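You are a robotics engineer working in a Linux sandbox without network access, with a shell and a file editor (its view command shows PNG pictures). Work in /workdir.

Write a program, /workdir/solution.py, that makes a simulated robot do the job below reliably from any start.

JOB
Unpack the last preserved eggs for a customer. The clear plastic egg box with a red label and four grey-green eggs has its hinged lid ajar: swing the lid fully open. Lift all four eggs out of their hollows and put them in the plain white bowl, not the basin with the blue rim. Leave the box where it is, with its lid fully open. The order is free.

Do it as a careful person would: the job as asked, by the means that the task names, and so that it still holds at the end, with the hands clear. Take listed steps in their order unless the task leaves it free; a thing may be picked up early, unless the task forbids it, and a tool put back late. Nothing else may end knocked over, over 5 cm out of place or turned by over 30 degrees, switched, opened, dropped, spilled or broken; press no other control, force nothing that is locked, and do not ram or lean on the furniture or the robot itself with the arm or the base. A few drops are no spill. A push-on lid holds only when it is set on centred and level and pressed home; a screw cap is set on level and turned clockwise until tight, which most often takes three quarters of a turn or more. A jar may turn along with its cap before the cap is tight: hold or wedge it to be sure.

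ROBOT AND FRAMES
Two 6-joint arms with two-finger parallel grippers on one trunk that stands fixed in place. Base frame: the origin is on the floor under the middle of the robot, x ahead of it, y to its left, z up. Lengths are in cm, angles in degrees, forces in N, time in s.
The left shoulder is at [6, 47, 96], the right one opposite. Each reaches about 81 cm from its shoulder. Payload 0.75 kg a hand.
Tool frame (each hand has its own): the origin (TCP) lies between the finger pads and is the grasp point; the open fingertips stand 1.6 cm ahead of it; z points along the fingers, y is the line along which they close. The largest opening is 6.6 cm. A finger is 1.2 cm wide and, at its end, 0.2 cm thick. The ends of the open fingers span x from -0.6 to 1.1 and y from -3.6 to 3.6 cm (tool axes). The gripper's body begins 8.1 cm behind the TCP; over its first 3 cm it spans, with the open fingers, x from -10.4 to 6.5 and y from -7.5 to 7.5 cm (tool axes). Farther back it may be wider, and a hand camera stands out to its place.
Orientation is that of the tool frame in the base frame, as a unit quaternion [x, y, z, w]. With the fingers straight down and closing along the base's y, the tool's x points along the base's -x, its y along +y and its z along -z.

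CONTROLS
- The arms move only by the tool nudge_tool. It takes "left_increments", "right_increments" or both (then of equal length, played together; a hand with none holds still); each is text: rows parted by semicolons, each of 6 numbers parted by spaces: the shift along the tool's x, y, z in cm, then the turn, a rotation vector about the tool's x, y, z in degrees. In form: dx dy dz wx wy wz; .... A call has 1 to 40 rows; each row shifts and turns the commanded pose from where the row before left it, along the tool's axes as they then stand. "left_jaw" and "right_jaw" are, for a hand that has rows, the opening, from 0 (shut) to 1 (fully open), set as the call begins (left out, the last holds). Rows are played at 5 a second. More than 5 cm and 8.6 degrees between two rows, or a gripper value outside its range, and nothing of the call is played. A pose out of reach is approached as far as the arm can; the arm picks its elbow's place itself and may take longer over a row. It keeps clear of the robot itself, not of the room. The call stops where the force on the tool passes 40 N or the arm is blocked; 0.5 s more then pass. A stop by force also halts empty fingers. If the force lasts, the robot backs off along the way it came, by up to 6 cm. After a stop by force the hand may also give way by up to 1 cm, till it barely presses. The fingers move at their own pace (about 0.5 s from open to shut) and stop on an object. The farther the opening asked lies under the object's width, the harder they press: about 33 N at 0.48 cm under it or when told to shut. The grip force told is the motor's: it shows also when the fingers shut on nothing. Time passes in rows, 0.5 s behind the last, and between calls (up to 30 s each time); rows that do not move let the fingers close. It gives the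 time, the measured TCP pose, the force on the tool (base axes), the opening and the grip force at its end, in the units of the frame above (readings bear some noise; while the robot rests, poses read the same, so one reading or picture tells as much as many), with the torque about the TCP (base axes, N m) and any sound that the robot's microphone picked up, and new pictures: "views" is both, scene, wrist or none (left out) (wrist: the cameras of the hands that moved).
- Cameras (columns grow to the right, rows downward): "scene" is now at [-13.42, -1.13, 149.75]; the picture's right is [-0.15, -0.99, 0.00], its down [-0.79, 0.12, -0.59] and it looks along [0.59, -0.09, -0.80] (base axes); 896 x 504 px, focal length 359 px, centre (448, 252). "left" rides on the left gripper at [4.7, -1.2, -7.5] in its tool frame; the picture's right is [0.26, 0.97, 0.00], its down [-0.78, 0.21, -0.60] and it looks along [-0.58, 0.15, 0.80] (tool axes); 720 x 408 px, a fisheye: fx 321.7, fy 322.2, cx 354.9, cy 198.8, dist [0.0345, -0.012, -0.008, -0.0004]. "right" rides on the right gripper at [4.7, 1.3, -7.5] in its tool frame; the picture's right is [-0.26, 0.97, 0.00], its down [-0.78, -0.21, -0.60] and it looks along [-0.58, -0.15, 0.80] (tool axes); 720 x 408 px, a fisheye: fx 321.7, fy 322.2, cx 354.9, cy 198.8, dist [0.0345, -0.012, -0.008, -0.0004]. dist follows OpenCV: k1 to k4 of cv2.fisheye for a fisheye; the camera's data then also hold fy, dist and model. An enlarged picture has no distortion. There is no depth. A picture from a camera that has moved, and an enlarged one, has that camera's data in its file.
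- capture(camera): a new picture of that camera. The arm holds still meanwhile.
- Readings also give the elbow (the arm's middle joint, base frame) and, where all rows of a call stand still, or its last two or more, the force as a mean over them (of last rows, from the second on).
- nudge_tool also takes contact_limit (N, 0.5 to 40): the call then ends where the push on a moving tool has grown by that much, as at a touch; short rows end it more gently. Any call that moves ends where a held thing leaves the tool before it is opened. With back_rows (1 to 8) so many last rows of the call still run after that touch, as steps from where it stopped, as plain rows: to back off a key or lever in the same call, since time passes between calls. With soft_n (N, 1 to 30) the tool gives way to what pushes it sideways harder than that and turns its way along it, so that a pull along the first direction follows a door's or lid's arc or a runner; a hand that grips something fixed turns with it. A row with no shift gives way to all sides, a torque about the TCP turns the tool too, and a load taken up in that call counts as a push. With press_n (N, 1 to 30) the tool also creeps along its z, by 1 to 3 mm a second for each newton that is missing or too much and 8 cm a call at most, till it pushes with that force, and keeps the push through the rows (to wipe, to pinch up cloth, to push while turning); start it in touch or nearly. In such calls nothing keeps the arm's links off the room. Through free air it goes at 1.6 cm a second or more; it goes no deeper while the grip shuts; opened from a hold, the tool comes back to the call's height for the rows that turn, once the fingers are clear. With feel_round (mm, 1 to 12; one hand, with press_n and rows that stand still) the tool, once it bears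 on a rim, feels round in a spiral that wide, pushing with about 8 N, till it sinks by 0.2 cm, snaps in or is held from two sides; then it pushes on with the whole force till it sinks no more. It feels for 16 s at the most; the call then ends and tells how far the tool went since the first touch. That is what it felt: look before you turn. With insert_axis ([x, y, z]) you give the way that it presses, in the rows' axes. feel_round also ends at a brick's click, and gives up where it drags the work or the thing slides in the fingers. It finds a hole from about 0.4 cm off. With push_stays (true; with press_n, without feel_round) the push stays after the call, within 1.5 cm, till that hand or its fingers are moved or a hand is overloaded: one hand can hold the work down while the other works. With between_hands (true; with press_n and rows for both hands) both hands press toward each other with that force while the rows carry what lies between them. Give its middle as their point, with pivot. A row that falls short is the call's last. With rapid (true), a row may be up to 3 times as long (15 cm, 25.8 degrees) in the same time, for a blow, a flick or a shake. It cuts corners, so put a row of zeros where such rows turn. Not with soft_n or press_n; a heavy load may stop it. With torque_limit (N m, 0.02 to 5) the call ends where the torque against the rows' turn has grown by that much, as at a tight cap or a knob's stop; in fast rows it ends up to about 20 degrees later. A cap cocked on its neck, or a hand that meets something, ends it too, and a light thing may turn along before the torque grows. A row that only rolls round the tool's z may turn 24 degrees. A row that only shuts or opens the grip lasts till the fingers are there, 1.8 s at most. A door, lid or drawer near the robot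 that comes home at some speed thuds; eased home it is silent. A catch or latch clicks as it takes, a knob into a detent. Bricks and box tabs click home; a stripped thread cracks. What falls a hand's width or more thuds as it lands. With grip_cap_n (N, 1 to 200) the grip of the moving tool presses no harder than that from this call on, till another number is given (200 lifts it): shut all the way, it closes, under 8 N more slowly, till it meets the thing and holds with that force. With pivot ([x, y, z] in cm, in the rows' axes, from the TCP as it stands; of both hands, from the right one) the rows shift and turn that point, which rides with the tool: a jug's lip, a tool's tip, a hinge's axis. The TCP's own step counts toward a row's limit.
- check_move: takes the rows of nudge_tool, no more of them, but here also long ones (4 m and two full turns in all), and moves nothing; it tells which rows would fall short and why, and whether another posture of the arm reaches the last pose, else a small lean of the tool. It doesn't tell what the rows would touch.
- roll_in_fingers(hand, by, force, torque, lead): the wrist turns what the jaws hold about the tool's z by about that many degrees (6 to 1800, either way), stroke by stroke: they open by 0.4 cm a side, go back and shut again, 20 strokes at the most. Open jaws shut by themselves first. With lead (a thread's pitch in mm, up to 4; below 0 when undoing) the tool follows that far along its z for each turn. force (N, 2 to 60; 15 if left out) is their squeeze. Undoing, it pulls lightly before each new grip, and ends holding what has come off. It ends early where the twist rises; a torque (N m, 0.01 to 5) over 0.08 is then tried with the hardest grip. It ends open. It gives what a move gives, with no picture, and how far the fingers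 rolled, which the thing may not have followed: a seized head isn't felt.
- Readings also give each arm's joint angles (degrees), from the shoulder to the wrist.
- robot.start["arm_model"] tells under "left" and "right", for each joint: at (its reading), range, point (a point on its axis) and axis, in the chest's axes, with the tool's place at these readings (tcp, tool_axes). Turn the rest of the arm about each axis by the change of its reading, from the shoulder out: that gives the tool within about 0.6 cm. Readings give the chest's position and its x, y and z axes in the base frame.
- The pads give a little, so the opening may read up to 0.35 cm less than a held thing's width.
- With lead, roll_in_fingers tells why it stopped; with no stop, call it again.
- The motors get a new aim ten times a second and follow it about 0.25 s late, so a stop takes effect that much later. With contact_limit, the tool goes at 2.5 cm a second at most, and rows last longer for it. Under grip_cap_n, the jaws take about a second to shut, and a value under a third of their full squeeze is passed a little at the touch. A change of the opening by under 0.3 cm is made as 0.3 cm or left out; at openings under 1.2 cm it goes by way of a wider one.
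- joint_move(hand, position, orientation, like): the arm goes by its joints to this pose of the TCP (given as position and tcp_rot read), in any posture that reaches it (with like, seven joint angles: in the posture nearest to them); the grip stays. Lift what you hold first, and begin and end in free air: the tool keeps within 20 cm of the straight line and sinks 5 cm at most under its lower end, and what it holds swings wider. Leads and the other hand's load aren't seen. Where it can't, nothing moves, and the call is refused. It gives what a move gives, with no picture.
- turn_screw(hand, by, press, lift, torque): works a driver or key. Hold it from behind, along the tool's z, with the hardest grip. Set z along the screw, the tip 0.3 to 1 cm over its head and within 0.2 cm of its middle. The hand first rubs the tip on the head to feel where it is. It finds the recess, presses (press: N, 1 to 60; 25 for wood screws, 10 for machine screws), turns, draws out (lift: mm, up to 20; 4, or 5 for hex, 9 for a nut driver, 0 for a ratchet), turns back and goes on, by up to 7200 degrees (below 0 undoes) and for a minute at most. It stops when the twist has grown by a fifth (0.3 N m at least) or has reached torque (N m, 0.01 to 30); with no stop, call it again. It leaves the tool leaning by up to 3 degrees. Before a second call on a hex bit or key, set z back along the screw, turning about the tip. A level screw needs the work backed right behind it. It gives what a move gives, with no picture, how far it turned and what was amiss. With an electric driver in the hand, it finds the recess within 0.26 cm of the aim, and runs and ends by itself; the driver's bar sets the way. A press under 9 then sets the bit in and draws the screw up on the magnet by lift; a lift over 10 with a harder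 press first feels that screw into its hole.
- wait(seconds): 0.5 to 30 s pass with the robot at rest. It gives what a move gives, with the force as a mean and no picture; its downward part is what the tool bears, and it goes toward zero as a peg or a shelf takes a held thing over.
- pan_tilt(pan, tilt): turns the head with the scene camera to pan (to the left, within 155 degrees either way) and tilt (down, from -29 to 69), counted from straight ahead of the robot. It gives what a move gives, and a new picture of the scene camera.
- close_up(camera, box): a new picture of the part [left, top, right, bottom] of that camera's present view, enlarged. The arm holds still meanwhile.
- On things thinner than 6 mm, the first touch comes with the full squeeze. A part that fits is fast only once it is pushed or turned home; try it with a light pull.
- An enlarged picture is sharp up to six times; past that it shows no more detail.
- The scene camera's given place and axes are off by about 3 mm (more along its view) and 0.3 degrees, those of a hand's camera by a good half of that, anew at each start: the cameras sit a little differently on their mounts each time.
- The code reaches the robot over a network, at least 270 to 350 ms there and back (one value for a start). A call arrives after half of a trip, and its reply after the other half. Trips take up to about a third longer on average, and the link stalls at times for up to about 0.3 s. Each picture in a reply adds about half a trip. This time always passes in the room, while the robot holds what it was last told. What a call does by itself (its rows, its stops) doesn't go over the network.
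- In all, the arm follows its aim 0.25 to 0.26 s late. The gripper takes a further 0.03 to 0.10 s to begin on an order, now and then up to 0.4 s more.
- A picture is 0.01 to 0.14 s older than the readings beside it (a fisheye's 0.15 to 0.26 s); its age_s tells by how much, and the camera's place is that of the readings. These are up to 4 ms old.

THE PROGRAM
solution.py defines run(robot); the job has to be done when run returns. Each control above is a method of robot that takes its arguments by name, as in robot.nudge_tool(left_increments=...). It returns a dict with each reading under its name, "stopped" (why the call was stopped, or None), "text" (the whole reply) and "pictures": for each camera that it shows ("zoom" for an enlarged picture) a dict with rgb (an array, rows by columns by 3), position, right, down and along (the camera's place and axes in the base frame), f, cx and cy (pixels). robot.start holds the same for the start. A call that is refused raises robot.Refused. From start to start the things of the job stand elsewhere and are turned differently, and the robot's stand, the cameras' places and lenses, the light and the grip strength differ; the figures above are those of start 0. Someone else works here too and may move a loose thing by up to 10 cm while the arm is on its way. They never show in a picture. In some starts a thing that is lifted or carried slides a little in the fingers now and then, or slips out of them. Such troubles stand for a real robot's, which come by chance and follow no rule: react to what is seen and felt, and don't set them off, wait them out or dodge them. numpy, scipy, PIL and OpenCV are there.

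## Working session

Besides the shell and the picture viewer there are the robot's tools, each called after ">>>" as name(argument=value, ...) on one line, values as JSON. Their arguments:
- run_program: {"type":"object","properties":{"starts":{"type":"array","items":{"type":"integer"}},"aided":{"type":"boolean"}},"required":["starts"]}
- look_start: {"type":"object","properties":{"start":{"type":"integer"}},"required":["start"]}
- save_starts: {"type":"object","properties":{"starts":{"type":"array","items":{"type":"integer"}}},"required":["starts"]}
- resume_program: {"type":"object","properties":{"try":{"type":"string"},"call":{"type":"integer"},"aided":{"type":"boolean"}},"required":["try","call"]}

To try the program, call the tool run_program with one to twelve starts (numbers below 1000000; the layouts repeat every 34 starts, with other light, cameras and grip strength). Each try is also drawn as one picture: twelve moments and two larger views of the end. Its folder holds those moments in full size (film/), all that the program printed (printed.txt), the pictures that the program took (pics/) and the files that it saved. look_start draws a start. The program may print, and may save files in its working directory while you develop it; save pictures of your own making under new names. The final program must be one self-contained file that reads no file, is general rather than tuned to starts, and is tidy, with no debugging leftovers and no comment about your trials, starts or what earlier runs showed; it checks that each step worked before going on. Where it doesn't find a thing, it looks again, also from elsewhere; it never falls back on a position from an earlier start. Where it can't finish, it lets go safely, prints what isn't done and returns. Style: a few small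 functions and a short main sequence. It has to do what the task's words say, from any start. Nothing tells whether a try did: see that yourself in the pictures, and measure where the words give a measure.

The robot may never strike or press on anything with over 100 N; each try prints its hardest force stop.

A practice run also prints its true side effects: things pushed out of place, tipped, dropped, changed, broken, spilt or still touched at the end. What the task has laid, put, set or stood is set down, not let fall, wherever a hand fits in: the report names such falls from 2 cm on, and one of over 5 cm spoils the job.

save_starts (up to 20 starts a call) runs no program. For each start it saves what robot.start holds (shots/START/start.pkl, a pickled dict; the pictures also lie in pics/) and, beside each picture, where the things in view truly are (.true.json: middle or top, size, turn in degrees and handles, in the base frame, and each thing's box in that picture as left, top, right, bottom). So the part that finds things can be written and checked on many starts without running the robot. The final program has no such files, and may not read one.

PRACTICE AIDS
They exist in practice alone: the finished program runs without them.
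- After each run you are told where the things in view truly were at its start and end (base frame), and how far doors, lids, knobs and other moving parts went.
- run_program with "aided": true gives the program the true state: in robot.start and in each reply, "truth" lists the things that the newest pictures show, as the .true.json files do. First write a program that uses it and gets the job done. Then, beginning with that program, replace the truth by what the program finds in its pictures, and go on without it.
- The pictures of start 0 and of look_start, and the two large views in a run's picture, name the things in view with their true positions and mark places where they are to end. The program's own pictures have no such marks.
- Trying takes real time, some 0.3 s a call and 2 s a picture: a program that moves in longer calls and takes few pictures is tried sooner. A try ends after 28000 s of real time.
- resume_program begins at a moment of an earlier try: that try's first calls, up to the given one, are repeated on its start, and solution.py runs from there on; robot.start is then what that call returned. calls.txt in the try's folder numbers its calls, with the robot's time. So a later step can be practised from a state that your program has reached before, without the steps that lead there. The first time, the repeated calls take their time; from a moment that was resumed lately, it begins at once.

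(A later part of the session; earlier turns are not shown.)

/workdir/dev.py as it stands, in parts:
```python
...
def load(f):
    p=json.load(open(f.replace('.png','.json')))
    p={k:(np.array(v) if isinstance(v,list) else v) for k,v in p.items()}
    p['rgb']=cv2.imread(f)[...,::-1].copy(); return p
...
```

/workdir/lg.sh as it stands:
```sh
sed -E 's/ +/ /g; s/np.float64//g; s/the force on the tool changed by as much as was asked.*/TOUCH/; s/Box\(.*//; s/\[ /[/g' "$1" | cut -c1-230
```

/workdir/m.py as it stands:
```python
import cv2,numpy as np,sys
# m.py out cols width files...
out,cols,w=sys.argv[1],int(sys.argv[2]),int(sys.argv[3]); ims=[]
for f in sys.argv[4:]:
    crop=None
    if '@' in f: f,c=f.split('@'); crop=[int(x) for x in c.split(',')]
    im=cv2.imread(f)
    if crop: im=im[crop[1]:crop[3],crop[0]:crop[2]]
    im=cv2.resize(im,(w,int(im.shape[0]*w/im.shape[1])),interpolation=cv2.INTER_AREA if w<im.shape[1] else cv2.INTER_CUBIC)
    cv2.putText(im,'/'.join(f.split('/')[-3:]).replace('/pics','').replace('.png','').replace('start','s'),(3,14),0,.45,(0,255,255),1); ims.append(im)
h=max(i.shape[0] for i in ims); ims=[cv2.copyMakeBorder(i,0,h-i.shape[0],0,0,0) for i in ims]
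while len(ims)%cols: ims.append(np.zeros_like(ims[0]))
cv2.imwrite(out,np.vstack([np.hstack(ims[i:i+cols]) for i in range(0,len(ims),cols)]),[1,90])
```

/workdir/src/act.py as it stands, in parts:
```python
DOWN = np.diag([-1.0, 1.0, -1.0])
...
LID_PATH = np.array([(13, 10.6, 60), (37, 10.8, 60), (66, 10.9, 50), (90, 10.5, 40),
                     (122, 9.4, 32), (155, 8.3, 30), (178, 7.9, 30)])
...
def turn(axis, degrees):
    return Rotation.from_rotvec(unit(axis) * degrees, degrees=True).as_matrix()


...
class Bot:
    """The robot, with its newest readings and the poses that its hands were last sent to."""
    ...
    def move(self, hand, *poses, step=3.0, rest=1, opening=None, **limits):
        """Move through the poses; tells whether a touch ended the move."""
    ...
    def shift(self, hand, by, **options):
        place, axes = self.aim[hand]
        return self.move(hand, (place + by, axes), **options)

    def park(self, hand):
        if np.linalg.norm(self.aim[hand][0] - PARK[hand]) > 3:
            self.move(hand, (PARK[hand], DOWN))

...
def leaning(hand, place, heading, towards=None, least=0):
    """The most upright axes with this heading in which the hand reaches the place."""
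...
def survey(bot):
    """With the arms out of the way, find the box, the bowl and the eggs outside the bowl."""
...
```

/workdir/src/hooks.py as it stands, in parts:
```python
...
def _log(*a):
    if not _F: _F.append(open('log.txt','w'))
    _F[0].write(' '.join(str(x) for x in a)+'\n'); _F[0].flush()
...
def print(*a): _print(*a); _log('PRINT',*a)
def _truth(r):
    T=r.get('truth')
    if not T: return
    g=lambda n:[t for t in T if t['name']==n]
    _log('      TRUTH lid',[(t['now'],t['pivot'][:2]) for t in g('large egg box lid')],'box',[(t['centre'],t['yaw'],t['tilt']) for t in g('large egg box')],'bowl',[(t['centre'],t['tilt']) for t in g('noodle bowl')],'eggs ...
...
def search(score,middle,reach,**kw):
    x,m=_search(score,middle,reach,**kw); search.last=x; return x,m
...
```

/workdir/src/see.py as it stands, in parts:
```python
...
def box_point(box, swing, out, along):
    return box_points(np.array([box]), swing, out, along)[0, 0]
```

```bash
cd /workdir && cat kin.py; python - <<'E'
import pickle
s=pickle.load(open('shots/5/start.pkl','rb'))
import pprint; pprint.pprint(s['arm_model']['right'],width=200,compact=True)
E
sed -n 150,160p runs/009_start5/calls.txt | cut -c1-300; bash lg.sh runs/009_start7/log.txt | grep -n "pick left" ; ls runs/009_start7/pics | grep left.png | tr '\n' ' '
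```

```text
import pickle,numpy as np,json
from scipy.spatial.transform import Rotation as Rot
d=pickle.load(open('shots/0/start.pkl','rb'))
AM=d['arm_model']
def fk(side,q,links=False):
    m=AM[side]; R=np.eye(3); t=np.zeros(3); pts=[]
    for i in range(7):
        a=np.array(m['axis'][i]); p=np.array(m['point'][i])
        pts.append(R@p+t+[0,0,96])
        if not a.any(): continue
        Ri=Rot.from_rotvec(a/np.linalg.norm(a)*np.radians(q[i]-m['at'][i])).as_matrix()
        t=t+R@(p-Ri@p); R=R@Ri
    out=R@m['tcp']+t+[0,0,96], R@np.array(m['tool_axes']).T
    return (*out,pts) if links else out
if __name__=='__main__':
    np.set_printoptions(precision=2,suppress=True)
    for side in ('left','right'):
        p,R,pts=fk(side,[0,0,0,90,0,0,0],True); print(p,'\n',R,'\n',np.array(pts))
    for s in range(34):
        T=json.load(open(f'shots/{s}/pics/000_scene.true.json'))['things']
        e=np.array([t['centre'][:2] for t in T if 'preserved' in t['name']]); b=np.array([t['centre'][:2] for t in T if 'bowl' in t['name']][0])
        L=np.array([6,47]);Rr=np.array([6,-47])
        print(s,'L eggs',np.sort(np.linalg.norm(e-L,axis=1)).round(0),'L bowl',np.linalg.norm(b-L).round(0),'| R eggs',np.sort(np.linalg.norm(e-Rr,axis=1)).round(0),'R bowl',np.linalg.norm(b-Rr).round(0))
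{'at': [60.08, 16.34, 0.0, 56.38, -0.01, 108.08, 60.02],
 'axis': [[0.0, 0.0, 1.0], [-0.8667, 0.4988, 0.0], [0.0, 0.0, 0.0], [-0.8667, 0.4988, 0.0], [0.4762, 0.8276, 0.2972], [-0.8667, 0.4988, -0.0001], [-0.0068, -0.012, -0.9999]],
 'point': [[6.0, -47.0, -4.81], [6.0, -47.0, 0.0], [6.0, -47.0, 0.0], [13.06, -34.73, 27.11], [22.58, -18.18, 33.06], [27.35, -9.91, 36.03], [27.27, -10.03, 25.56]],
 'range': [[-175.0, 175.0], [-104.0, 70.0], [0.0, 0.0], [2.0, 178.0], [-175.0, 175.0], [-105.0, 126.0], [-175.0, 175.0]],
 'slides': [False, False, False, False, False, False, False],
 'tcp': [27.22, -10.15, 16.06],
 'tool_axes': [[-1.0, -0.0002, 0.006], [-0.0002, 0.9999, -0.012], [-0.006, -0.012, -0.9999]]}
150 272.0 s capture
151 275.4 s nudge_tool
152 276.9 s nudge_tool
153 279.3 s nudge_tool
154 279.6 s capture
155 284.0 s nudge_tool
156 286.5 s nudge_tool
157 286.8 s capture
158 288.6 s nudge_tool
159 288.9 s capture
160 294.5 s nudge_tool
43:pick left [53.91 16.51 87.4 ] 
116:pick left [48.03 22.28 87.4 ] 
188:pick left [47.18 16.89 87.4 ] 
256:pick left [46.62 12.57 87.4 ] 
285:pick left [46.62 12.32 87.4 ] 
314:pick left [46.59 12.3 87.4 ] 
343:pick left [46.64 12.24 87.4 ] 
372:pick left [46.75 12.21 87.4 ] 
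401:pick left [46.6 12.04 87.4 ] 
430:pick left [46.61 11.8 87.4 ] 
000_left.png 027_left.png 029_left.png 031_left.png 034_left.png 036_left.png 040_left.png 082_left.png 085_left.png 087_left.png 089_left.png 091_left.png 094_left.png 098_left.png 135_left.png 137_left.png 139_left.png 142_left.png 144_left.png 147_left.png 183_left.png 185_left.png 187_left.png 189_left.png 192_left.png 194_left.png 200_left.png 202_left.png 204_left.png 206_left.png 208_left.png 211_left.png 217_left.png 219_left.png 221_left.png 223_left.png 225_left.png 227_left.png 234_left.png 236_left.png 238_left.png 240_left.png 242_left.png 244_left.png 251_left.png 253_left.png 255_left.png 257_left.png 259_left.png 261_left.png 268_left.png 270_left.png 272_left.png 274_left.png 276_left.png 278_left.png 285_left.png 287_left.png 289_left.png 291_left.png 293_left.png 295_left.png 
```

```bash
cd /workdir && python m.py v/a.jpg 2 720 runs/009_start7/pics/{185,187,189,194,144,147}_left.png; bash lg.sh runs/009_start7/log.txt | sed -n 256,284p; grep TRUTH runs/009_start7/log.txt | cut -c1-130
```

```text
pick left [46.62 12.57 87.4 ] 
 #152 290s l [44.98 14.49 95.95] F [2 -2 7] w 6.6 0.0 
 egg #153 [46.03 11.69 87.51] 0.92
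 in tool [-0.13 -1.26 8.87]
 #154 293s l [45.64 12.47 91.64] F [-15 12 -3] w 5.1 0.1 
 egg #155 [46.02 12. 87.21] 0.91
 in tool [0.06 0.3 4.46]
 #156 295s l [46.04 12.12 90.24] F [-1 -1 5] w 5.1 0.1 
 egg #157 [46.04 12.1 87.22] 0.91
 in tool [0.31 0.5 2.96]
 #158 297s l [46.17 11.98 89.24] F [6 -7 12] w 5.1 0.3 
 egg #159 [46.11 11.97 87.32] 0.93
 in tool [0.27 0.34 1.87]
 #160 300s l [46.39 11.8 89.27] F [-4 4 1] w 5.1 0.0 stopped in row 6 (left hand): TOUCH
 egg #161 [46.28 11.83 87.35] 0.92
 in tool [0.34 0.4 1.85]
 #162 302s l [46.49 11.75 89.28] F [-2 2 -1] w 5.1 0.1 stopped in row 4 (left hand): TOUCH
 egg #163 [46.33 11.73 87.35] 0.92
 in tool [0.4 0.36 1.86]
PRINT Setback: the fingers did not get round the egg
let_go
 #164 306s l [45.58 12.89 99.29] F [0 0 -8] w 5.1 0.1 
 #165 309s l [26.23 45.03 114.38] F [10 -2 7] w 5.1 0.1 
 TRUTH lid [(162.6, [55.5, 23.2])] box [([49.1, 23.4, 86.4], -91.0, 0)] bowl [([51.4, -8.9, 89.2], 0)] eggs [[48.6, -9.1, 89.3], [51.4, -5.4, 90.1], [46.1, 12.4, 87.5], [53.3, -9.2, 88.2]]
 box #166 [55.98 23.27 -0.77 165.69] 0.66
 bowl #166 [51.39 -8.87 93.5 ] 0.87
 box #167 [55.65 23.26 -0.89 163.81] 0.76
 egg #166 [46.62 12.32 87.4 ] 0.92
 egg #166 [26.21 4.19 87.4 ] 0.49
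      TRUTH lid [(23.6, [54.9, 21.9])] box [([48.5, 21.9, 86.4], -90.0, 0)] bowl [([51.4, -8.9, 89.2], 0)] eggs [[45.6, 21.9, 87.5
      TRUTH lid [(23.6, [54.9, 21.9])] box [([48.5, 21.9, 86.4], -90.0, 0)] bowl [([51.4, -8.9, 89.2], 0)] eggs [[45.6, 21.9, 87.5
      TRUTH lid [(145.0, [57.5, 21.5])] box [([51.2, 22.2, 86.5], -96.0, 2)] bowl [([51.4, -8.9, 89.2], 0)] eggs [[48.1, 22.5, 87.
      TRUTH lid [(145.0, [57.5, 21.5])] box [([51.2, 22.2, 86.5], -96.0, 2)] bowl [([51.4, -8.9, 89.2], 0)] eggs [[48.1, 22.5, 87.
      TRUTH lid [(165.3, [57.2, 21.6])] box [([50.9, 21.9, 86.7], -93.0, 4)] bowl [([51.4, -8.9, 89.2], 0)] eggs [[47.8, 22.0, 87.
      TRUTH lid [(158.7, [56.9, 21.7])] box [([50.5, 22.0, 86.4], -93.0, 0)] bowl [([51.4, -8.9, 89.2], 0)] eggs [[47.4, 22.2, 87.
      TRUTH lid [(160.5, [56.4, 22.2])] box [([50.0, 22.3, 86.4], -92.0, 0)] bowl [([51.4, -8.9, 89.2], 0)] eggs [[48.5, -8.8, 89.
      TRUTH lid [(162.3, [55.6, 23.2])] box [([49.2, 23.4, 86.4], -91.0, 0)] bowl [([51.4, -8.9, 89.2], 0)] eggs [[48.6, -9.1, 89.
      TRUTH lid [(162.6, [55.5, 23.2])] box [([49.1, 23.4, 86.4], -91.0, 0)] bowl [([51.4, -8.9, 89.2], 0)] eggs [[48.6, -9.1, 89.
      TRUTH lid [(162.6, [55.5, 23.2])] box [([49.1, 23.4, 86.4], -91.0, 0)] bowl [([51.4, -8.9, 89.2], 0)] eggs [[48.6, -9.1, 89.
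      TRUTH lid [(164.0, [55.3, 23.2])] box [([48.9, 23.2, 86.4], -90.0, 0)] bowl [([51.4, -8.9, 89.2], 0)] eggs [[48.6, -9.1, 89.
      TRUTH lid [(164.4, [55.3, 23.2])] box [([48.9, 23.2, 86.4], -90.0, 0)] bowl [([51.4, -8.9, 89.2], 0)] eggs [[48.6, -9.1, 89.
      TRUTH lid [(164.2, [55.3, 23.0])] box [([48.9, 23.0, 86.4], -90.0, 0)] bowl [([51.4, -8.9, 89.2], 0)] eggs [[48.6, -9.1, 89.
      TRUTH lid [(164.2, [55.2, 22.9])] box [([48.8, 22.8, 86.4], -89.0, 0)] bowl [([51.4, -8.9, 89.2], 0)] eggs [[48.6, -9.1, 89.
```

View /workdir/v/a.jpg

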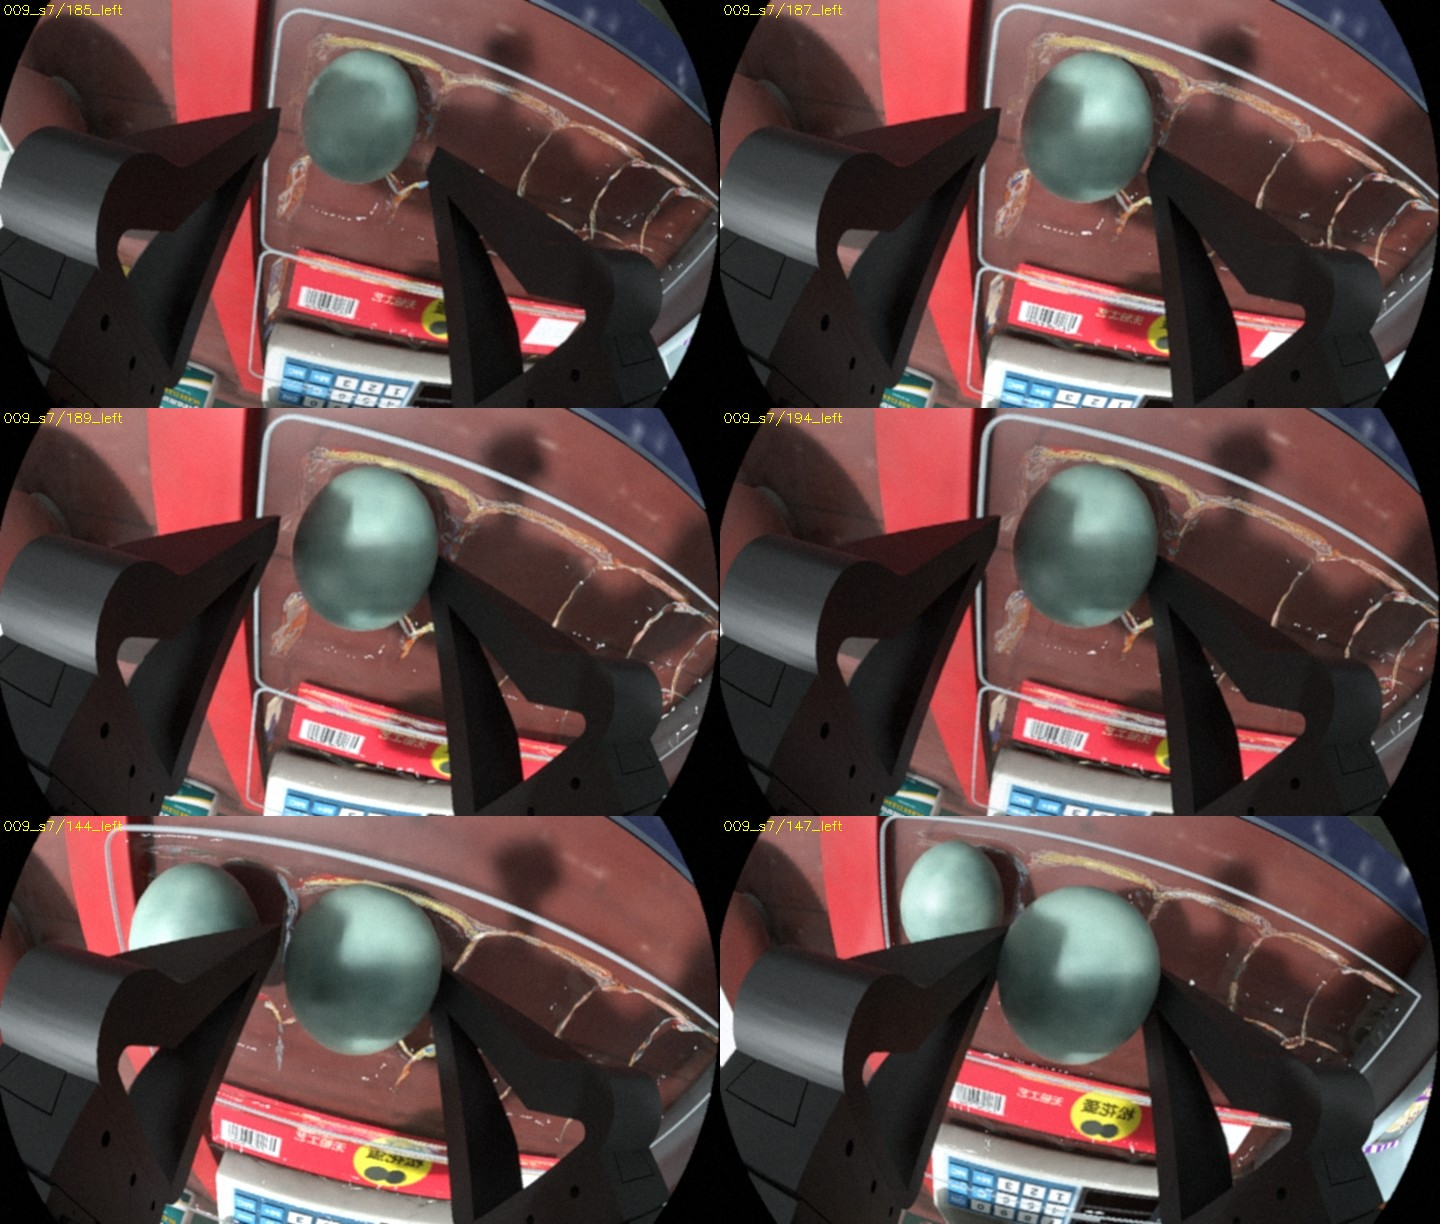

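```bash
cd /workdir && cat > lids.py <<'E'
import sys,re
for d in sys.argv[1:]:
    L=open(d+'/log.txt').read().split('\n'); out='== '+d[5:]+' '; last=None; h0=None
    for i,l in enumerate(L):
        if l.startswith(('open_lid','pick','draw')): out+=' '+l[:4].upper()
        if 'TRUTH' in l:
            m=re.search(r'lid \[\((\S+), \[(\S+), (\S+)\]',l); b=re.search(r'box \[\(\[.*?\], (\S+), (\d+)',l)
            if not m: out+=' ?'; continue
            a,x,y=map(float,m.groups())
            if h0 is None: h0=(x,y); out+='(%.0f,%.0f)'%h0
            est=[re.sub(r'\s+',' ',k) for k in L[i+1:i+5] if 'box #' in k]
            s=' [%.0f %+.1f %+.1f %s]'%(a,x-h0[0],y-h0[1],'%+.0f/%s'%(float(b.group(1))+90,b.group(2)) if b else '')
            if s!=last: out+=s+('e%.0f'%float(est[-1].split(']')[0].split()[-1]) if est else '')
            last=s
    print(out)
E
python lids.py runs/009_start?; for s in 5 7; do bash lg.sh runs/009_start$s/log.txt | grep -A9 "^open_lid" | grep "^ #"; done
```

```text
 #5 14s l [37.38 18.14 94.28] F [-9 13 3] w 0.0 19.9 
 #7 22s l [61.72 17.65 90.25] F [4 -4 8] w 0.0 19.3 
 #8 24s l [51.13 17.93 101.08] F [1 -1 -10] w 0.0 19.2 
 #9 28s l [26.44 45.01 113.77] F [12 -3 8] w 0.0 19.6 
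 #73 140s l [58.92 17.56 101.05] F [-23 14 -6] w 0.0 14.5 
 #75 145s l [64.35 16.73 90.09] F [-16 10 4] w 0.0 14.5 
 #76 147s l [53.96 18.14 100.67] F [-1 2 -10] w 0.0 14.7 
 #77 151s l [26.43 44.92 113.79] F [12 -3 9] w 0.0 15.1 
 #5 13s l [38. 28.08 94.24] F [-9 8 3] w 0.0 25.3 
 #7 22s l [62.24 27.88 90.01] F [4 -3 7] w 0.0 26.0 
 #8 24s l [51.69 28.04 101.58] F [1 1 -9] w 0.0 25.7 
 #9 27s l [26.49 44.88 114.11] F [10 -3 7] w 0.0 25.6 
 #12 34s l [59.89 27.5 101.1 ] F [-16 6 -3] w 0.0 26.3 
 #14 39s l [65.42 26.73 90.47] F [2 -1 10] w 0.0 25.9 
 #15 42s l [55.21 27.76 101.93] F [19 -7 3] w 0.0 25.8 
 #16 45s l [26.34 45.24 114.12] F [10 -1 7] w 0.0 25.7 Traceback (most recent call last):
  File "/workdir/lids.py", line 9, in <module>
    a,x,y=map(float,m.groups())
    ^^^^^
ValueError: could not convert string to float: '16.9])'
```

View /workdir/runs/009_start7/film.png

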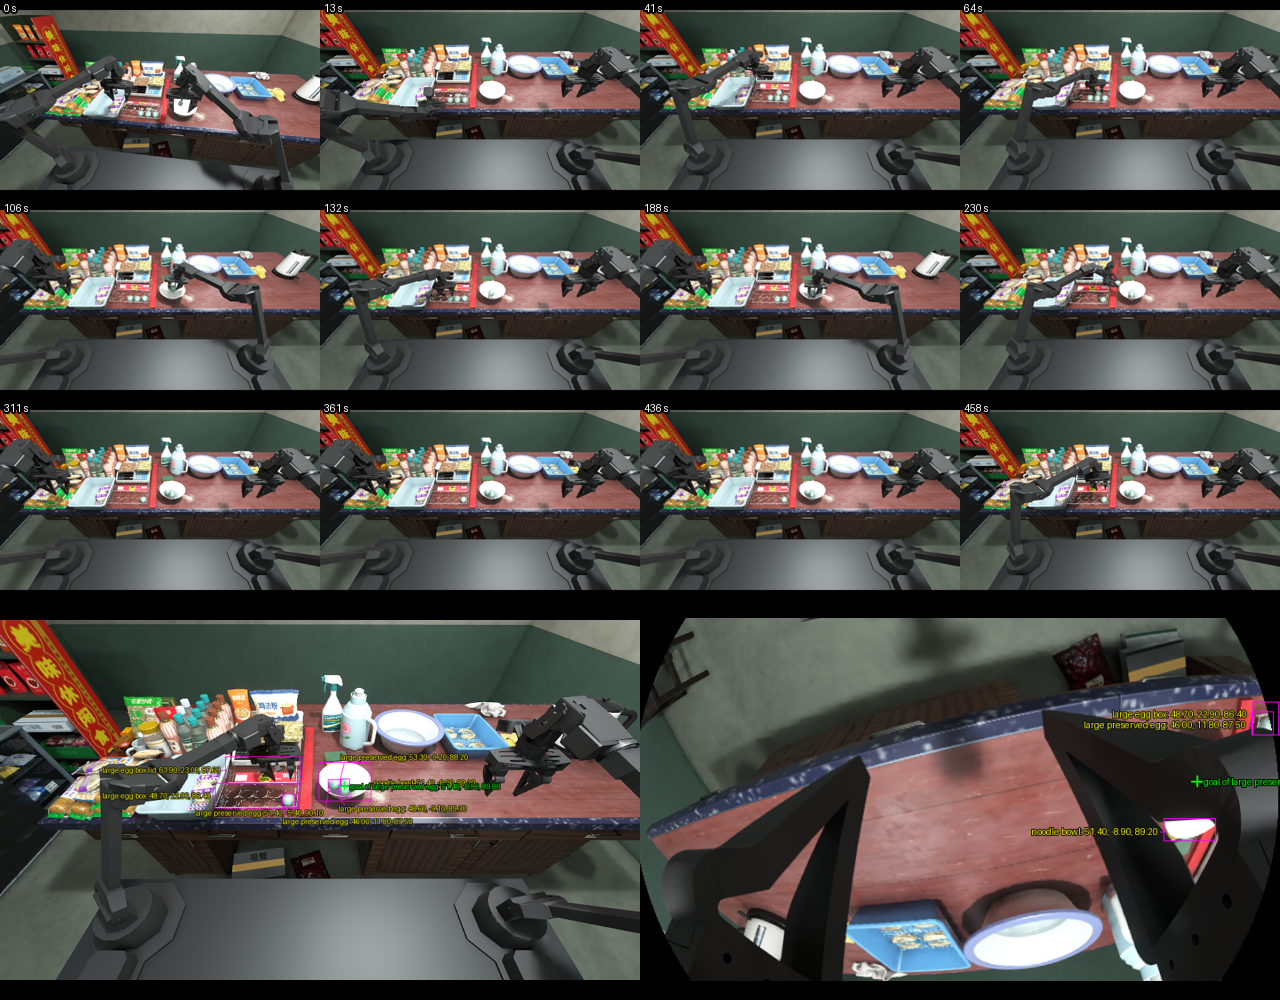

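```bash
cd /workdir && sed -i 's/lid \\\[\\((\\S+), \\\[(\\S+), (\\S+)\\\]/lid \\[\\(([-\\d.]+), \\[([-\\d.]+), ([-\\d.]+)\\]/; s/box \\\[\\(\\\[.\*?\\\], (\\S+), (\\d+)/box \\[\\(\\[.*?\\], ([-\\d.]+), (\\d+)/' lids.py && python lids.py runs/009_start?; for s in 0 1 2 3 4 5 6 7; do bash lg.sh runs/009_start$s/log.txt | grep -m1 -B1 -A1 "TRUTH" >/dev/null; bash lg.sh runs/009_start$s/log.txt | grep -m2 "box #\|TRUTH" | cut -c1-60 | tr '\n' ' '; bash lg.sh runs/009_start$s/log.txt | grep -m2 "box #" | tail -1; done
```

```text
== 009_start0 (50,17) [24 +0.0 +0.0 ]e24 OPEN [24 +0.0 +0.0 +0/0]e23 [170 +0.0 +0.0 ]e170 PICK [170 -0.9 +0.4 ]e169 PICK [170 -0.5 +0.1 ]e165 PICK [170 -1.8 +0.7 ]e167 PICK [170 -1.3 +0.2 ]e169 PICK [170 -3.1 +0.3 ]e171 PICK [170 -3.1 +0.4 ]e177
== 009_start1 (50,22) [24 +0.0 +0.0 +0/0]e24 OPEN [170 +0.0 +0.0 +0/0]e165 PICK PICK [170 -0.2 +0.1 +1/0]e164 PICK [170 -0.3 +0.0 +1/0]e165 PICK [170 -0.3 +0.0 +0/0]e165 PICK [170 -0.2 -0.1 -1/4]e174
== 009_start2 (50,22) [24 +0.0 +0.0 +0/0]e24 OPEN [170 +0.0 +0.0 +0/0]e171 PICK [170 +0.1 -0.1 +0/0]e171 PICK [170 -0.5 -0.1 -1/0]e167 PICK [170 -1.5 +0.3 -5/0]e167 PICK [170 -1.4 +0.5 -6/3]e173
== 009_start3 (50,12) [24 +0.0 +0.0 ]e24 OPEN [24 +0.0 +0.0 +0/0]e23 [162 +1.1 -0.2 ]e164 PICK PICK PICK [162 +0.9 +0.0 ]e164 PICK PICK [162 +1.2 -0.3 ]e164 PICK [170 -0.4 +0.2 ]e171 PICK [170 -0.8 +0.5 ]e166 PICK [170 -0.7 +0.3 ]e172 PICK [170 -0.6 +0.2 ]e172 PICK [170 -0.5 +0.1 ]e176
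== 009_start4 (55,17) [24 +0.0 +0.0 ]e24 OPEN [24 +0.0 +0.0 +0/0]e25 [170 +0.0 -0.1 ]e166 PICK PICK [170 +0.0 +0.0 ]e166 PICK [170 -0.6 +0.4 ]e165 PICK [170 -1.2 +0.7 ]e169 PICK [170 -1.3 +0.8 ]e174
== 009_start5 (55,12) [24 +0.0 +0.0 ]e24 OPEN [24 +0.0 +0.0 +0/0]e23 [143 +2.2 -0.4 ]e156 PICK PICK [134 +2.1 -0.3 ]e141 OPEN [134 +2.1 -0.3 -7/0]e138 [166 +1.9 -0.3 ]e161 PICK [160 +1.5 +0.1 ]e173 PICK [162 +1.0 +0.5 ]e168
== 009_start6 (55,12) [24 +0.0 +0.0 ]e24 OPEN [24 +0.0 +0.0 +0/0]e25 [162 +1.1 -0.2 ]e163 PICK PICK [163 +0.6 +0.2 ]e163 PICK [164 +0.3 +0.3 ]e165 PICK [170 +0.1 +0.7 ]e43 OPEN [170 +0.1 +0.7 +0/0]e45 [170 +0.1 +0.7 ]e43 OPEN [170 +0.1 +0.7 +0/0]e46 [170 +0.1 +0.7 ]e166 PICK [170 +0.0 +0.4 ]e175
== 009_start7 (55,22) [24 +0.0 +0.0 +0/0]e24 OPEN [145 +2.6 -0.4 -6/2]e141 OPEN [165 +2.3 -0.3 -3/4]e157 PICK [159 +2.0 -0.2 -3/0]e160 PICK [160 +1.5 +0.3 -2/0]e160 PICK [162 +0.7 +1.3 -1/0]e164 PICK [163 +0.6 +1.3 -1/0]e164 PICK PICK [164 +0.4 +1.3 +0/0]e165 PICK PICK [164 +0.4 +1.1 +0/0]e166 PICK [164 +0.3 +1.0 +1/0]e165 PICK
 TRUTH lid [(23.6, [49.9, 16.9])] box [] bowl [([44.5, -12.7  box #3 [49.77 17.06 0.12 25.41] 0.74  box #4 [49.93 17.06 -0.09 23.96] 0.83
 TRUTH lid [(23.6, [49.9, 21.9])] box [([43.5, 21.9, 86.4],   box #3 [50.49 22.03 -0.52 24.91] 0.74  box #4 [50.28 22.06 -0.26 24.5 ] 0.78
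 TRUTH lid [(23.6, [49.9, 21.9])] box [([43.5, 21.9, 86.4],   box #3 [50.26 21.53 -0.47 24.69] 0.76  box #4 [50.24 21.62 -0.34 24.3 ] 0.82
 TRUTH lid [(23.6, [49.9, 11.9])] box [] bowl [([46.7, -17.0  box #3 [50.06 12.05 -0.47 23.61] 0.76  box #4 [49.88 12.15 0.22 24.16] 0.83
 TRUTH lid [(23.6, [54.9, 16.9])] box [] bowl [([48.5, -14.3  box #3 [54.91 17.08 -0.22 24.46] 0.74  box #4 [54.96 17.15 0.11 24.35] 0.83
 TRUTH lid [(23.6, [54.9, 11.9])] box [] bowl [([54.7, -17.0  box #3 [54.13 11.79 -0.06 29.3 ] 0.68  box #4 [54.45 11.91 0.02 23.91] 0.74
 TRUTH lid [(23.6, [54.9, 11.9])] box [] bowl [([48.4, -23.1  box #3 [55.28 12.25 0.17 27.95] 0.72  box #4 [55.33 12.18 -0.51 24.07] 0.79
 TRUTH lid [(23.6, [54.9, 21.9])] box [([48.5, 21.9, 86.4],   box #3 [55.16 21.72 -0.44 23.47] 0.72  box #4 [55.01 21.9 0.15 23.92] 0.82
```

```bash
cd /workdir && cat > src/exp.py <<'E'

def _run(robot):
    bot=Bot(robot); box,bowl,eggs=survey(bot)
    def pose(swing, out, lean, back=0):
        axes = turn(Z, box.yaw) @ turn(Y, -lean) @ DOWN
        return box_point(box, swing, out, 6) - (1.6 + back) * axes[:, 2], axes
    e=LID_PATH[0]
    bot.move("left", pose(*e, back=15), pose(*e, back=6), opening=0)
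    A=np.array([box.x-3,box.y-16,101.]); ax=turn(X,55)@turn(Z,90)@turn(Z,-90)@DOWN
    ax=turn(X,25)@turn(Z,90)@DOWN
    bot.move('right',(A,ax))
    for sw in [13,22,31,40,50,60,70,80,90,100,110,120,130,140,155,178]:
        st=[sw]+[np.interp(sw, LID_PATH[:, 0], LID_PATH[:, i]) for i in (1, 2)]
        _log('stop',np.array(st),pose(*st)[0]); bot.move('left',pose(*st),step=1.2); r=robot.capture(camera='right'); _truth(r)
    bot.move("left", pose(146, 7.2, 30), pose(78, 14.3, 20))
    bot.park('right')
    # free-air lift
    for egg in (np.array([46,11.,93]),np.array([40,20.,93])):
        axes=leaning('left',egg,0,turn(Z,-60)@X,least=12)
        bot.move('left',(egg-8*axes[:,2],axes)); bot.move('left',(egg,axes),step=.5); p0=bot.pose('left')[0]
        for k in range(8):
            bot.shift('left',.5*Z); _log('LIFT',bot.pose('left')[0]-p0,bot.now['left_joint angles'])
E
cat src/see.py src/act.py src/hooks.py src/exp.py > solution.py
```

```text
(no output)
```

>>> run_program(starts=[5,7], aided=true)

```text
start 5: the program ran to its end; ended at 88 s after 60 calls; force stops 0; side effects: none; picture: runs/010_start5/film.png
truly, at the start (base frame, cm): large egg box lid middle [49.8, 11.9, 92.2], turned to 23.6 degrees (shut 0.0, open 170.0); large preserved egg middle [45.6, 11.9, 87.5], turned -91.0 degrees; noodle bowl middle [54.7, -17.0, 89.2], turned 21.0 degrees; large preserved egg middle [45.7, 6.5, 87.5], turned 90.0 degrees; large preserved egg middle [45.7, 1.1, 87.5], turned -90.0 degrees; large preserved egg middle [51.4, 6.5, 87.5], turned 90.0 degrees; sweet rice cracker pack middle [48.6, 33.1, 89.2], turned -88.0 degrees; large egg box middle [48.5, 11.9, 86.4], turned -90.0 degrees; sweet rice cracker pack middle [48.4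, 33.3, 86.7], turned -92.0 degrees; white tray middle [51.6, 38.5, 88.7], turned -89.0 degrees; sweet rice cracker pack middle [57.4, 33.6, 88.4], turned -86.0 degrees; sweet rice cracker pack middle [58.4, 33.6, 86.2], turned -89.0 degrees; bottle cap middle [71.5, 32.4, 105.3], turned -78.0 degrees
truly, at the end (base frame, cm): large egg box lid middle [63.6, 11.2, 88.7], turned to 164.8 degrees (shut 0.0, open 170.0); large preserved egg middle [47.5, 12.2, 87.6], turned -94.0 degrees; noodle bowl middle [54.7, -17.0, 89.2], turned 21.0 degrees; large preserved egg middle [47.1, 6.8, 87.6], turned 87.0 degrees; large preserved egg middle [46.9, 1.4, 87.6], turned -93.0 degrees; large preserved egg middle [53.0, 6.4, 88.0], turned 86.0 degrees; sweet rice cracker pack middle [48.6, 33.1, 89.2], turned -88.0 degrees; large egg box middle [50.6, 12.0, 86.7], turned -93.0 degrees; sweet rice cracker pack middle [48.4, 33.4, 86.7], turned -92.0 degrees; white tray middle [51.6, 38.5, 88.7], turned -89.0 degrees; sweet rice cracker pack middle [57.4, 33.6, 88.4], turned -86.0 degrees; sweet rice cracker pack middle [58.4, 33.6, 86.2], turned -89.0 degrees; one key middle [69.6, 11.4, 89.6], slid to -0.0 (shut 0.0, open 0.2); two key middle [69.6, 9.1, 89.6], slid to -0.0 (shut 0.0, open 0.2); three key middle [69.6, 6.7, 89.6], slid to -0.0 (shut 0.0, open 0.2); four key middle [71.6, 11.4, 90.4], slid to -0.0 (shut 0.0, open 0.2)
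truly, parts that move: large egg box lid turns from 0 (shut) to 170 (open) degrees: 23.6 at the start, 20.8 to 164.8 on the way, 164.8 at the end; one key slides from 0 (shut) to 2 (open) mm: -0 at the start, -0 to -0 on the way, -0 at the end; two key slides from 0 (shut) to 2 (open) mm: -0 at the start, -0 to -0 on the way, -0 at the end; three key slides from 0 (shut) to 2 (open) mm: -0 at the start, -0 to -0 on the way, -0 at the end; four key slides from 0 (shut) to 2 (open) mm: -0 at the start, -0 to -0 on the way, -0 at the end; reset key slides from 0 (shut) to 2 (open) mm: -0 at the start, -0 to -0 on the way, -0 at the end; add key slides from 0 (shut) to 2 (open) mm: -0 at the start, -0 to -0 on the way, -0 at the end; tare key slides from 0 (shut) to 2 (open) mm: -0 at the start, -0 to -0 on the way, -0 at the end

start 7: the program ran to its end; ended at 89 s after 60 calls; force stops 0; side effects: none; picture: runs/010_start7/film.png
truly, at the start (base frame, cm): large egg box lid middle [49.8, 21.9, 92.2], turned to 23.6 degrees (shut 0.0, open 170.0); large preserved egg middle [45.6, 21.9, 87.5], turned -91.0 degrees; noodle bowl middle [51.4, -8.9, 89.2], turned -164.0 degrees; large preserved egg middle [45.7, 16.4, 87.5], turned 90.0 degrees; large preserved egg middle [45.7, 11.0, 87.5], turned -90.0 degrees; large preserved egg middle [51.4, 16.4, 87.5], turned 90.0 degrees; large egg box middle [48.5, 21.9, 86.4], turned -90.0 degrees; sweet rice cracker pack middle [48.6, 43.1, 89.2], turned -88.0 degrees; sweet rice cracker pack middle [48.4, 43.3, 86.7], turned -92.0 degrees; white tray middle [51.6, 48.5, 88.7], turned -89.0 degrees; sweet rice cracker pack middle [57.4, 43.6, 88.4], turned -86.0 degrees; sweet rice cracker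 pack middle [58.4, 43.6, 86.2], turned -89.0 degrees; bottle cap middle [71.5, 42.4, 105.3], turned -78.0 degrees; one key middle [69.7, 21.4, 89.6], slid to -0.0 (shut 0.0, open 0.2); two key middle [69.7, 19.0, 89.6], slid to -0.0 (shut 0.0, open 0.2); three key middle [69.7, 16.7, 89.6], slid to -0.0 (shut 0.0, open 0.2)
truly, at the end (base frame, cm): large egg box lid middle [63.9, 21.2, 88.9], turned to 163.0 degrees (shut 0.0, open 170.0); large preserved egg middle [47.9, 22.1, 87.6], turned -93.0 degrees; noodle bowl middle [51.4, -8.9, 89.2], turned -164.0 degrees; large preserved egg middle [47.5, 16.6, 87.6], turned 86.0 degrees; large preserved egg middle [47.4, 11.2, 87.6], turned -93.0 degrees; large preserved egg middle [53.2, 16.4, 87.9], turned 87.0 degrees; large egg box middle [50.9, 21.9, 86.7], turned -93.0 degrees; sweet rice cracker pack middle [48.6, 43.1, 89.2], turned -88.0 degrees; sweet rice cracker pack middle [48.4, 43.4, 86.7], turned -92.0 degrees; sweet rice cracker pack middle [57.4, 43.6, 88.4], turned -86.0 degrees; one key middle [69.7, 21.4, 89.6], slid to -0.0 (shut 0.0, open 0.2); two key middle [69.7, 19.0, 89.6], slid to -0.0 (shut 0.0, open 0.2); three key middle [69.7, 16.7, 89.6], slid to -0.0 (shut 0.0, open 0.2); add key middle [69.7, 14.3, 89.6], slid to -0.0 (shut 0.0, open 0.2); sweet rice cracker pack middle [58.4, 43.6, 86.2], turned -89.0 degrees; white tray middle [51.6, 48.5, 88.7], turned -89.0 degrees
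truly, parts that move: large egg box lid turns from 0 (shut) to 170 (open) degrees: 23.6 at the start, 19.3 to 163 on the way, 163 at the end; one key slides from 0 (shut) to 2 (open) mm: -0 at the start, -0 to -0 on the way, -0 at the end; two key slides from 0 (shut) to 2 (open) mm: -0 at the start, -0 to -0 on the way, -0 at the end; three key slides from 0 (shut) to 2 (open) mm: -0 at the start, -0 to -0 on the way, -0 at the end; four key slides from 0 (shut) to 2 (open) mm: -0 at the start, -0 to -0 on the way, -0 at the end; reset key slides from 0 (shut) to 2 (open) mm: -0 at the start, -0 to -0 on the way, -0 at the end; tare key slides from 0 (shut) to 2 (open) mm: -0 at the start, -0 to -0 on the way, -0 at the end; add key slides from 0 (shut) to 2 (open) mm: -0 at the start, -0 to -0 on the way, -0 at the end
```

```bash
cd /workdir && for s in 5 7; do bash lg.sh runs/010_start$s/log.txt | sed -n '/^stop/,$p' | sed 's/ bowl .*//; s/ w 0.0.*//' | awk '/^stop/{printf "\n%s",$0;next} /^LIFT/{print;next} /TRUTH/{printf "%s",$0;next} /^ #/{if(n++<16)printf "%s",$0}' | cut -c1-220; done; python m.py v/a.jpg 3 520 $(ls runs/010_start7/pics/*right.png | sed -n '2,10p')
```

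```text
stop [13. 10.6 60. ] [42.74 17.94 90.98] #7 20s l [42.54 18.24 91.25] F [-10 10 4] TRUTH lid [(20.8, [55.7, 11.6])] box [([49.3, 11.9, 86.4], -93.0, 0)]
stop [22. 10.68 60. ] [43.17 17.94 92.6 ] #9 22s l [42.8 18.19 91.38] F [-4 3 -8] TRUTH lid [(21.2, [55.9, 11.6])] box [([49.5, 11.9, 86.4], -93.0, 0)]
stop [31. 10.75 60. ] [43.86 17.94 94.14] #11 23s l [43.56 18.2 92.6 ] F [-3 0 -10] TRUTH lid [(27.3, [56.1, 11.5])] box [([49.7, 12.0, 86.4], -94.0, 0)]
stop [40. 10.81 58.97] [44.81 17.93 95.57] #13 25s l [44.55 18.15 94.09] F [-4 1 -9] TRUTH lid [(35.0, [56.2, 11.5])] box [([49.8, 12.0, 86.4], -94.0, 0)]
stop [50. 10.84 55.52] [46.17 17.93 97.01] #15 27s l [45.89 18.04 95.5 ] F [-2 -1 -10] TRUTH lid [(41.6, [56.4, 11.5])] box [([50.0, 12.1, 86.4], -95.0, 0)]
stop [60. 10.88 52.07] [47.76 17.92 98.21] #17 29s l [47.42 17.99 97. ] F [-5 3 -7] TRUTH lid [(50.2, [56.5, 11.5])] box [([50.1, 12.1, 86.4], -95.0, 0)]
stop [70. 10.83 48.33] [49.56 17.91 99.04] #19 31s l [49.17 17.92 99.19] F [-12 13 -3] TRUTH lid [(61.6, [56.5, 11.5])] box [([50.1, 12.1, 86.4], -95.0, 0)]
stop [80. 10.67 44.17] [51.49 17.91 99.45] #21 33s l [51.21 17.83 99.63] F [-15 11 -2] TRUTH lid [(69.6, [56.5, 11.5])] box [([50.1, 12.1, 86.4], -95.0, 0)]
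stop [90. 10.5 40. ] [53.43 17.9 99.53] #23 35s l [53.17 17.86 99.63] F [-15 13 -4] TRUTH lid [(77.4, [56.5, 11.5])] box [([50.1, 12.1, 86.4], -95.0, 0)]
stop [100. 10.16 37.5 ] [55.25 17.89 99.07] #25 37s l [54.97 17.89 99.2 ] F [-17 14 -5] TRUTH lid [(84.6, [56.5, 11.5])] box [([50.1, 12.1, 86.4], -95.0, 0)]
stop [110. 9.81 35. ] [56.9 17.88 98.33] #27 39s l [56.68 17.83 98.48] F [-19 13 -6] TRUTH lid [(91.7, [56.5, 11.5])] box [([50.1, 12.1, 86.4], -95.0, 0)]
stop [120. 9.47 32.5 ] [58.33 17.88 97.35] #29 41s l [58.1 17.87 97.37] F [-21 14 -6] TRUTH lid [(97.8, [56.5, 11.5])] box [([50.1, 12.1, 86.4], -95.0, 0)]
stop [130. 9.13 31.52] [59.49 17.87 96.16] #31 42s l [59.24 17.82 96.22] F [-23 15 -5] TRUTH lid [(102.7, [56.5, 11.5])] box [([50.1, 12.1, 86.4], -95.0, 0)]
stop [140. 8.8 30.91] [60.38 17.87 94.83] #33 44s l [60.12 17.84 94.87] F [-23 14 -4] TRUTH lid [(106.9, [56.5, 11.5])] box [([50.1, 12.1, 86.4], -95.0, 0)]
stop [155. 8.3 30. ] [61.18 17.87 92.69] #35 46s l [60.87 17.81 92.72] F [-23 14 -1] TRUTH lid [(120.7, [56.5, 11.5])] box [([50.1, 12.1, 86.4], -95.0, 0)]
stop [178. 7.9 30. ] [61.55 17.87 89.46] #37 48s l [61.57 17.54 90.18] F [5 -4 8] TRUTH lid [(149.9, [56.7, 11.5])] box [([50.4, 12.0, 86.6], -95.0, 2)]LIFT [-0.06 0.01 -0.08] [40.4, 30.4, 0.0, 70.5, 4.4, 67.4, 39.2]
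LIFT [-0.24 0.15 -0.06] [40.4, 30.4, 0.0, 70.4, 4.4, 68.2, 39.2]
LIFT [-0.24 0.08 0.41] [40.4, 30.4, 0.0, 69.5, 4.4, 69.2, 39.3]
LIFT [-0.22 0.08 0.75] [40.4, 30.3, 0.0, 68.9, 4.4, 70.1, 39.3]
LIFT [-0.24 0.08 1.11] [40.4, 30.3, 0.0, 68.1, 4.4, 70.9, 39.4]
LIFT [-0.27 0.1 1.4 ] [40.4, 30.3, 0.0, 67.6, 4.4, 71.7, 39.4]
LIFT [-0.25 0.07 1.89] [40.4, 30.3, 0.0, 66.7, 4.4, 72.7, 39.4]
LIFT [-0.25 0.05 2.3 ] [40.4, 30.3, 0.0, 66.0, 4.3, 73.5, 39.5]
LIFT [-0.09 0.05 -0.03] [36.1, 10.9, 0.0, 100.9, 5.9, 56.9, 33.5]
LIFT [-0.29 0.17 0.01] [36.1, 10.9, 0.0, 100.7, 5.9, 57.9, 33.5]
LIFT [-0.3 0.14 0.29] [36.1, 10.9, 0.0, 100.1, 5.9, 58.8, 33.5]
LIFT [-0.3 0.06 0.62] [36.2, 10.8, 0.0, 99.4, 5.8, 59.7, 33.8]
LIFT [-0.29 0.06 0.89] [36.2, 10.8, 0.0, 98.8, 5.8, 60.6, 33.9]
LIFT [-0.29 0.03 1.23] [36.2, 10.8, 0.0, 98.2, 5.7, 61.5, 34.0]
LIFT [-0.27 0.03 1.6 ] [36.2, 10.8, 0.0, 97.4, 5.7, 62.5, 34.1]
LIFT [-0.35 0.05 1.84] [36.3, 10.7, 0.0, 97.0, 5.6, 63.3, 34.2]

stop [13. 10.6 60. ] [43.3 27.9 90.98] #7 19s l [43.05 28.13 91.1 ] F [-10 7 4] TRUTH lid [(19.3, [56.3, 21.5])] box [([49.9, 21.9, 86.4], -93.0, 0)]
stop [22. 10.68 60. ] [43.73 27.9 92.6 ] #9 21s l [43.43 28.09 91.6 ] F [-3 -1 -10] TRUTH lid [(21.3, [56.5, 21.5])] box [([50.1, 21.9, 86.4], -93.0, 0)]
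stop [31. 10.75 60. ] [44.41 27.91 94.14] #11 23s l [44.19 28.17 93.18] F [-2 -2 -9] TRUTH lid [(29.1, [56.5, 21.5])] box [([50.1, 21.9, 86.4], -93.0, 0)]
stop [40. 10.81 58.97] [45.36 27.91 95.57] #13 25s l [45.1 28.1 94.59] F [-1 -2 -10] TRUTH lid [(36.4, [56.5, 21.5])] box [([50.1, 21.9, 86.4], -93.0, 0)]
stop [50. 10.84 55.52] [46.73 27.91 97.01] #15 27s l [46.51 28.06 95.91] F [-1 0 -8] TRUTH lid [(43.2, [56.8, 21.5])] box [([50.4, 22.0, 86.4], -95.0, 0)]
stop [60. 10.88 52.07] [48.31 27.92 98.21] #17 29s l [48.11 28.18 97.64] F [-6 2 -4] TRUTH lid [(52.6, [56.8, 21.5])] box [([50.4, 22.0, 86.4], -95.0, 0)]
stop [70. 10.83 48.33] [50.11 27.92 99.04] #19 31s l [49.81 28.07 99.18] F [-12 8 -3] TRUTH lid [(61.9, [56.8, 21.5])] box [([50.4, 22.0, 86.4], -95.0, 0)]
stop [80. 10.67 44.17] [52.05 27.92 99.45] #21 32s l [51.77 28.03 99.71] F [-12 8 -3] TRUTH lid [(70.1, [56.8, 21.5])] box [([50.4, 22.0, 86.4], -95.0, 0)]
stop [90. 10.5 40. ] [53.99 27.93 99.53] #23 34s l [53.81 27.88 100.29] F [-12 5 1] TRUTH lid [(79.3, [56.8, 21.5])] box [([50.5, 22.0, 86.4], -95.0, 0)]
stop [100. 10.16 37.5 ] [55.8 27.93 99.07] #25 36s l [55.53 27.98 99.18] F [-15 7 -4] TRUTH lid [(85.4, [56.8, 21.5])] box [([50.5, 22.1, 86.4], -95.0, 0)]
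stop [110. 9.81 35. ] [57.45 27.94 98.33] #27 38s l [57.17 27.87 98.36] F [-16 7 -3] TRUTH lid [(92.3, [56.8, 21.5])] box [([50.5, 22.1, 86.4], -95.0, 0)]
stop [120. 9.47 32.5 ] [58.89 27.94 97.35] #29 40s l [58.67 27.92 97.41] F [-17 7 -4] TRUTH lid [(98.9, [56.8, 21.5])] box [([50.5, 22.1, 86.4], -95.0, 0)]
stop [130. 9.13 31.52] [60.05 27.94 96.16] #31 42s l [59.86 27.98 96.12] F [-18 7 -4] TRUTH lid [(103.9, [56.8, 21.5])] box [([50.5, 22.1, 86.4], -95.0, 0)]
stop [140. 8.8 30.91] [60.93 27.95 94.83] #33 44s l [60.59 28.08 94.81] F [-17 5 0] TRUTH lid [(107.7, [56.8, 21.5])] box [([50.5, 22.1, 86.4], -95.0, 0)]
stop [155. 8.3 30. ] [61.74 27.95 92.69] #35 46s l [61.45 28.13 92.69] F [-17 6 1] TRUTH lid [(123.2, [56.8, 21.5])] box [([50.5, 22.1, 86.4], -95.0, 0)]
stop [178. 7.9 30. ] [62.11 27.95 89.46] #37 48s l [62.18 27.91 90.04] F [4 -2 6] TRUTH lid [(155.4, [57.1, 21.6])] box [([50.8, 21.9, 86.6], -94.0, 3)]LIFT [-0.09 0.07 -0.06] [40.3, 30.7, 0.0, 70.4, 3.9, 67.8, 39.2]
LIFT [-0.15 0.06 0.22] [40.3, 30.7, 0.0, 69.9, 3.9, 68.7, 39.2]
LIFT [-0.19 0.11 0.52] [40.3, 30.7, 0.0, 69.3, 3.9, 69.6, 39.2]
LIFT [-0.12 0.01 1.08] [40.4, 30.6, 0.0, 68.3, 3.9, 70.5, 39.3]
LIFT [-0.17 0.01 1.4 ] [40.4, 30.6, 0.0, 67.6, 3.9, 71.4, 39.4]
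LIFT [-0.19 0. 1.63] [40.4, 30.6, 0.0, 67.2, 3.9, 72.0, 39.5]
LIFT [-0.24 -0.03 2.05] [40.4, 30.6, 0.0, 66.4, 3.9, 73.0, 39.6]
LIFT [-0.25 -0.01 2.46] [40.4, 30.5, 0.0, 65.7, 3.9, 73.9, 39.6]
LIFT [-0.18 0.08 -0.05] [36.1, 11.1, 0.0, 100.8, 5.4, 57.5, 33.7]
LIFT [-0.22 0.07 0.09] [36.2, 11.1, 0.0, 100.5, 5.4, 58.1, 33.7]
LIFT [-0.26 0.04 0.34] [36.2, 11.1, 0.0, 99.9, 5.4, 58.9, 33.8]
LIFT [-0.28 0.02 0.57] [36.2, 11.1, 0.0, 99.5, 5.4, 59.7, 33.8]
LIFT [-0.23 0. 0.99] [36.2, 11.1, 0.0, 98.7, 5.4, 60.8, 33.9]
LIFT [-0.27 0.03 1.14] [36.2, 11.0, 0.0, 98.3, 5.3, 61.4, 33.9]
LIFT [-0.24 0.01 1.61] [36.2, 11.0, 0.0, 97.5, 5.3, 62.5, 34.1]
LIFT [-0.3 0.03 2.08] [36.2, 10.6, 0.0, 97.1, 5.2, 63.3, 34.2]
```

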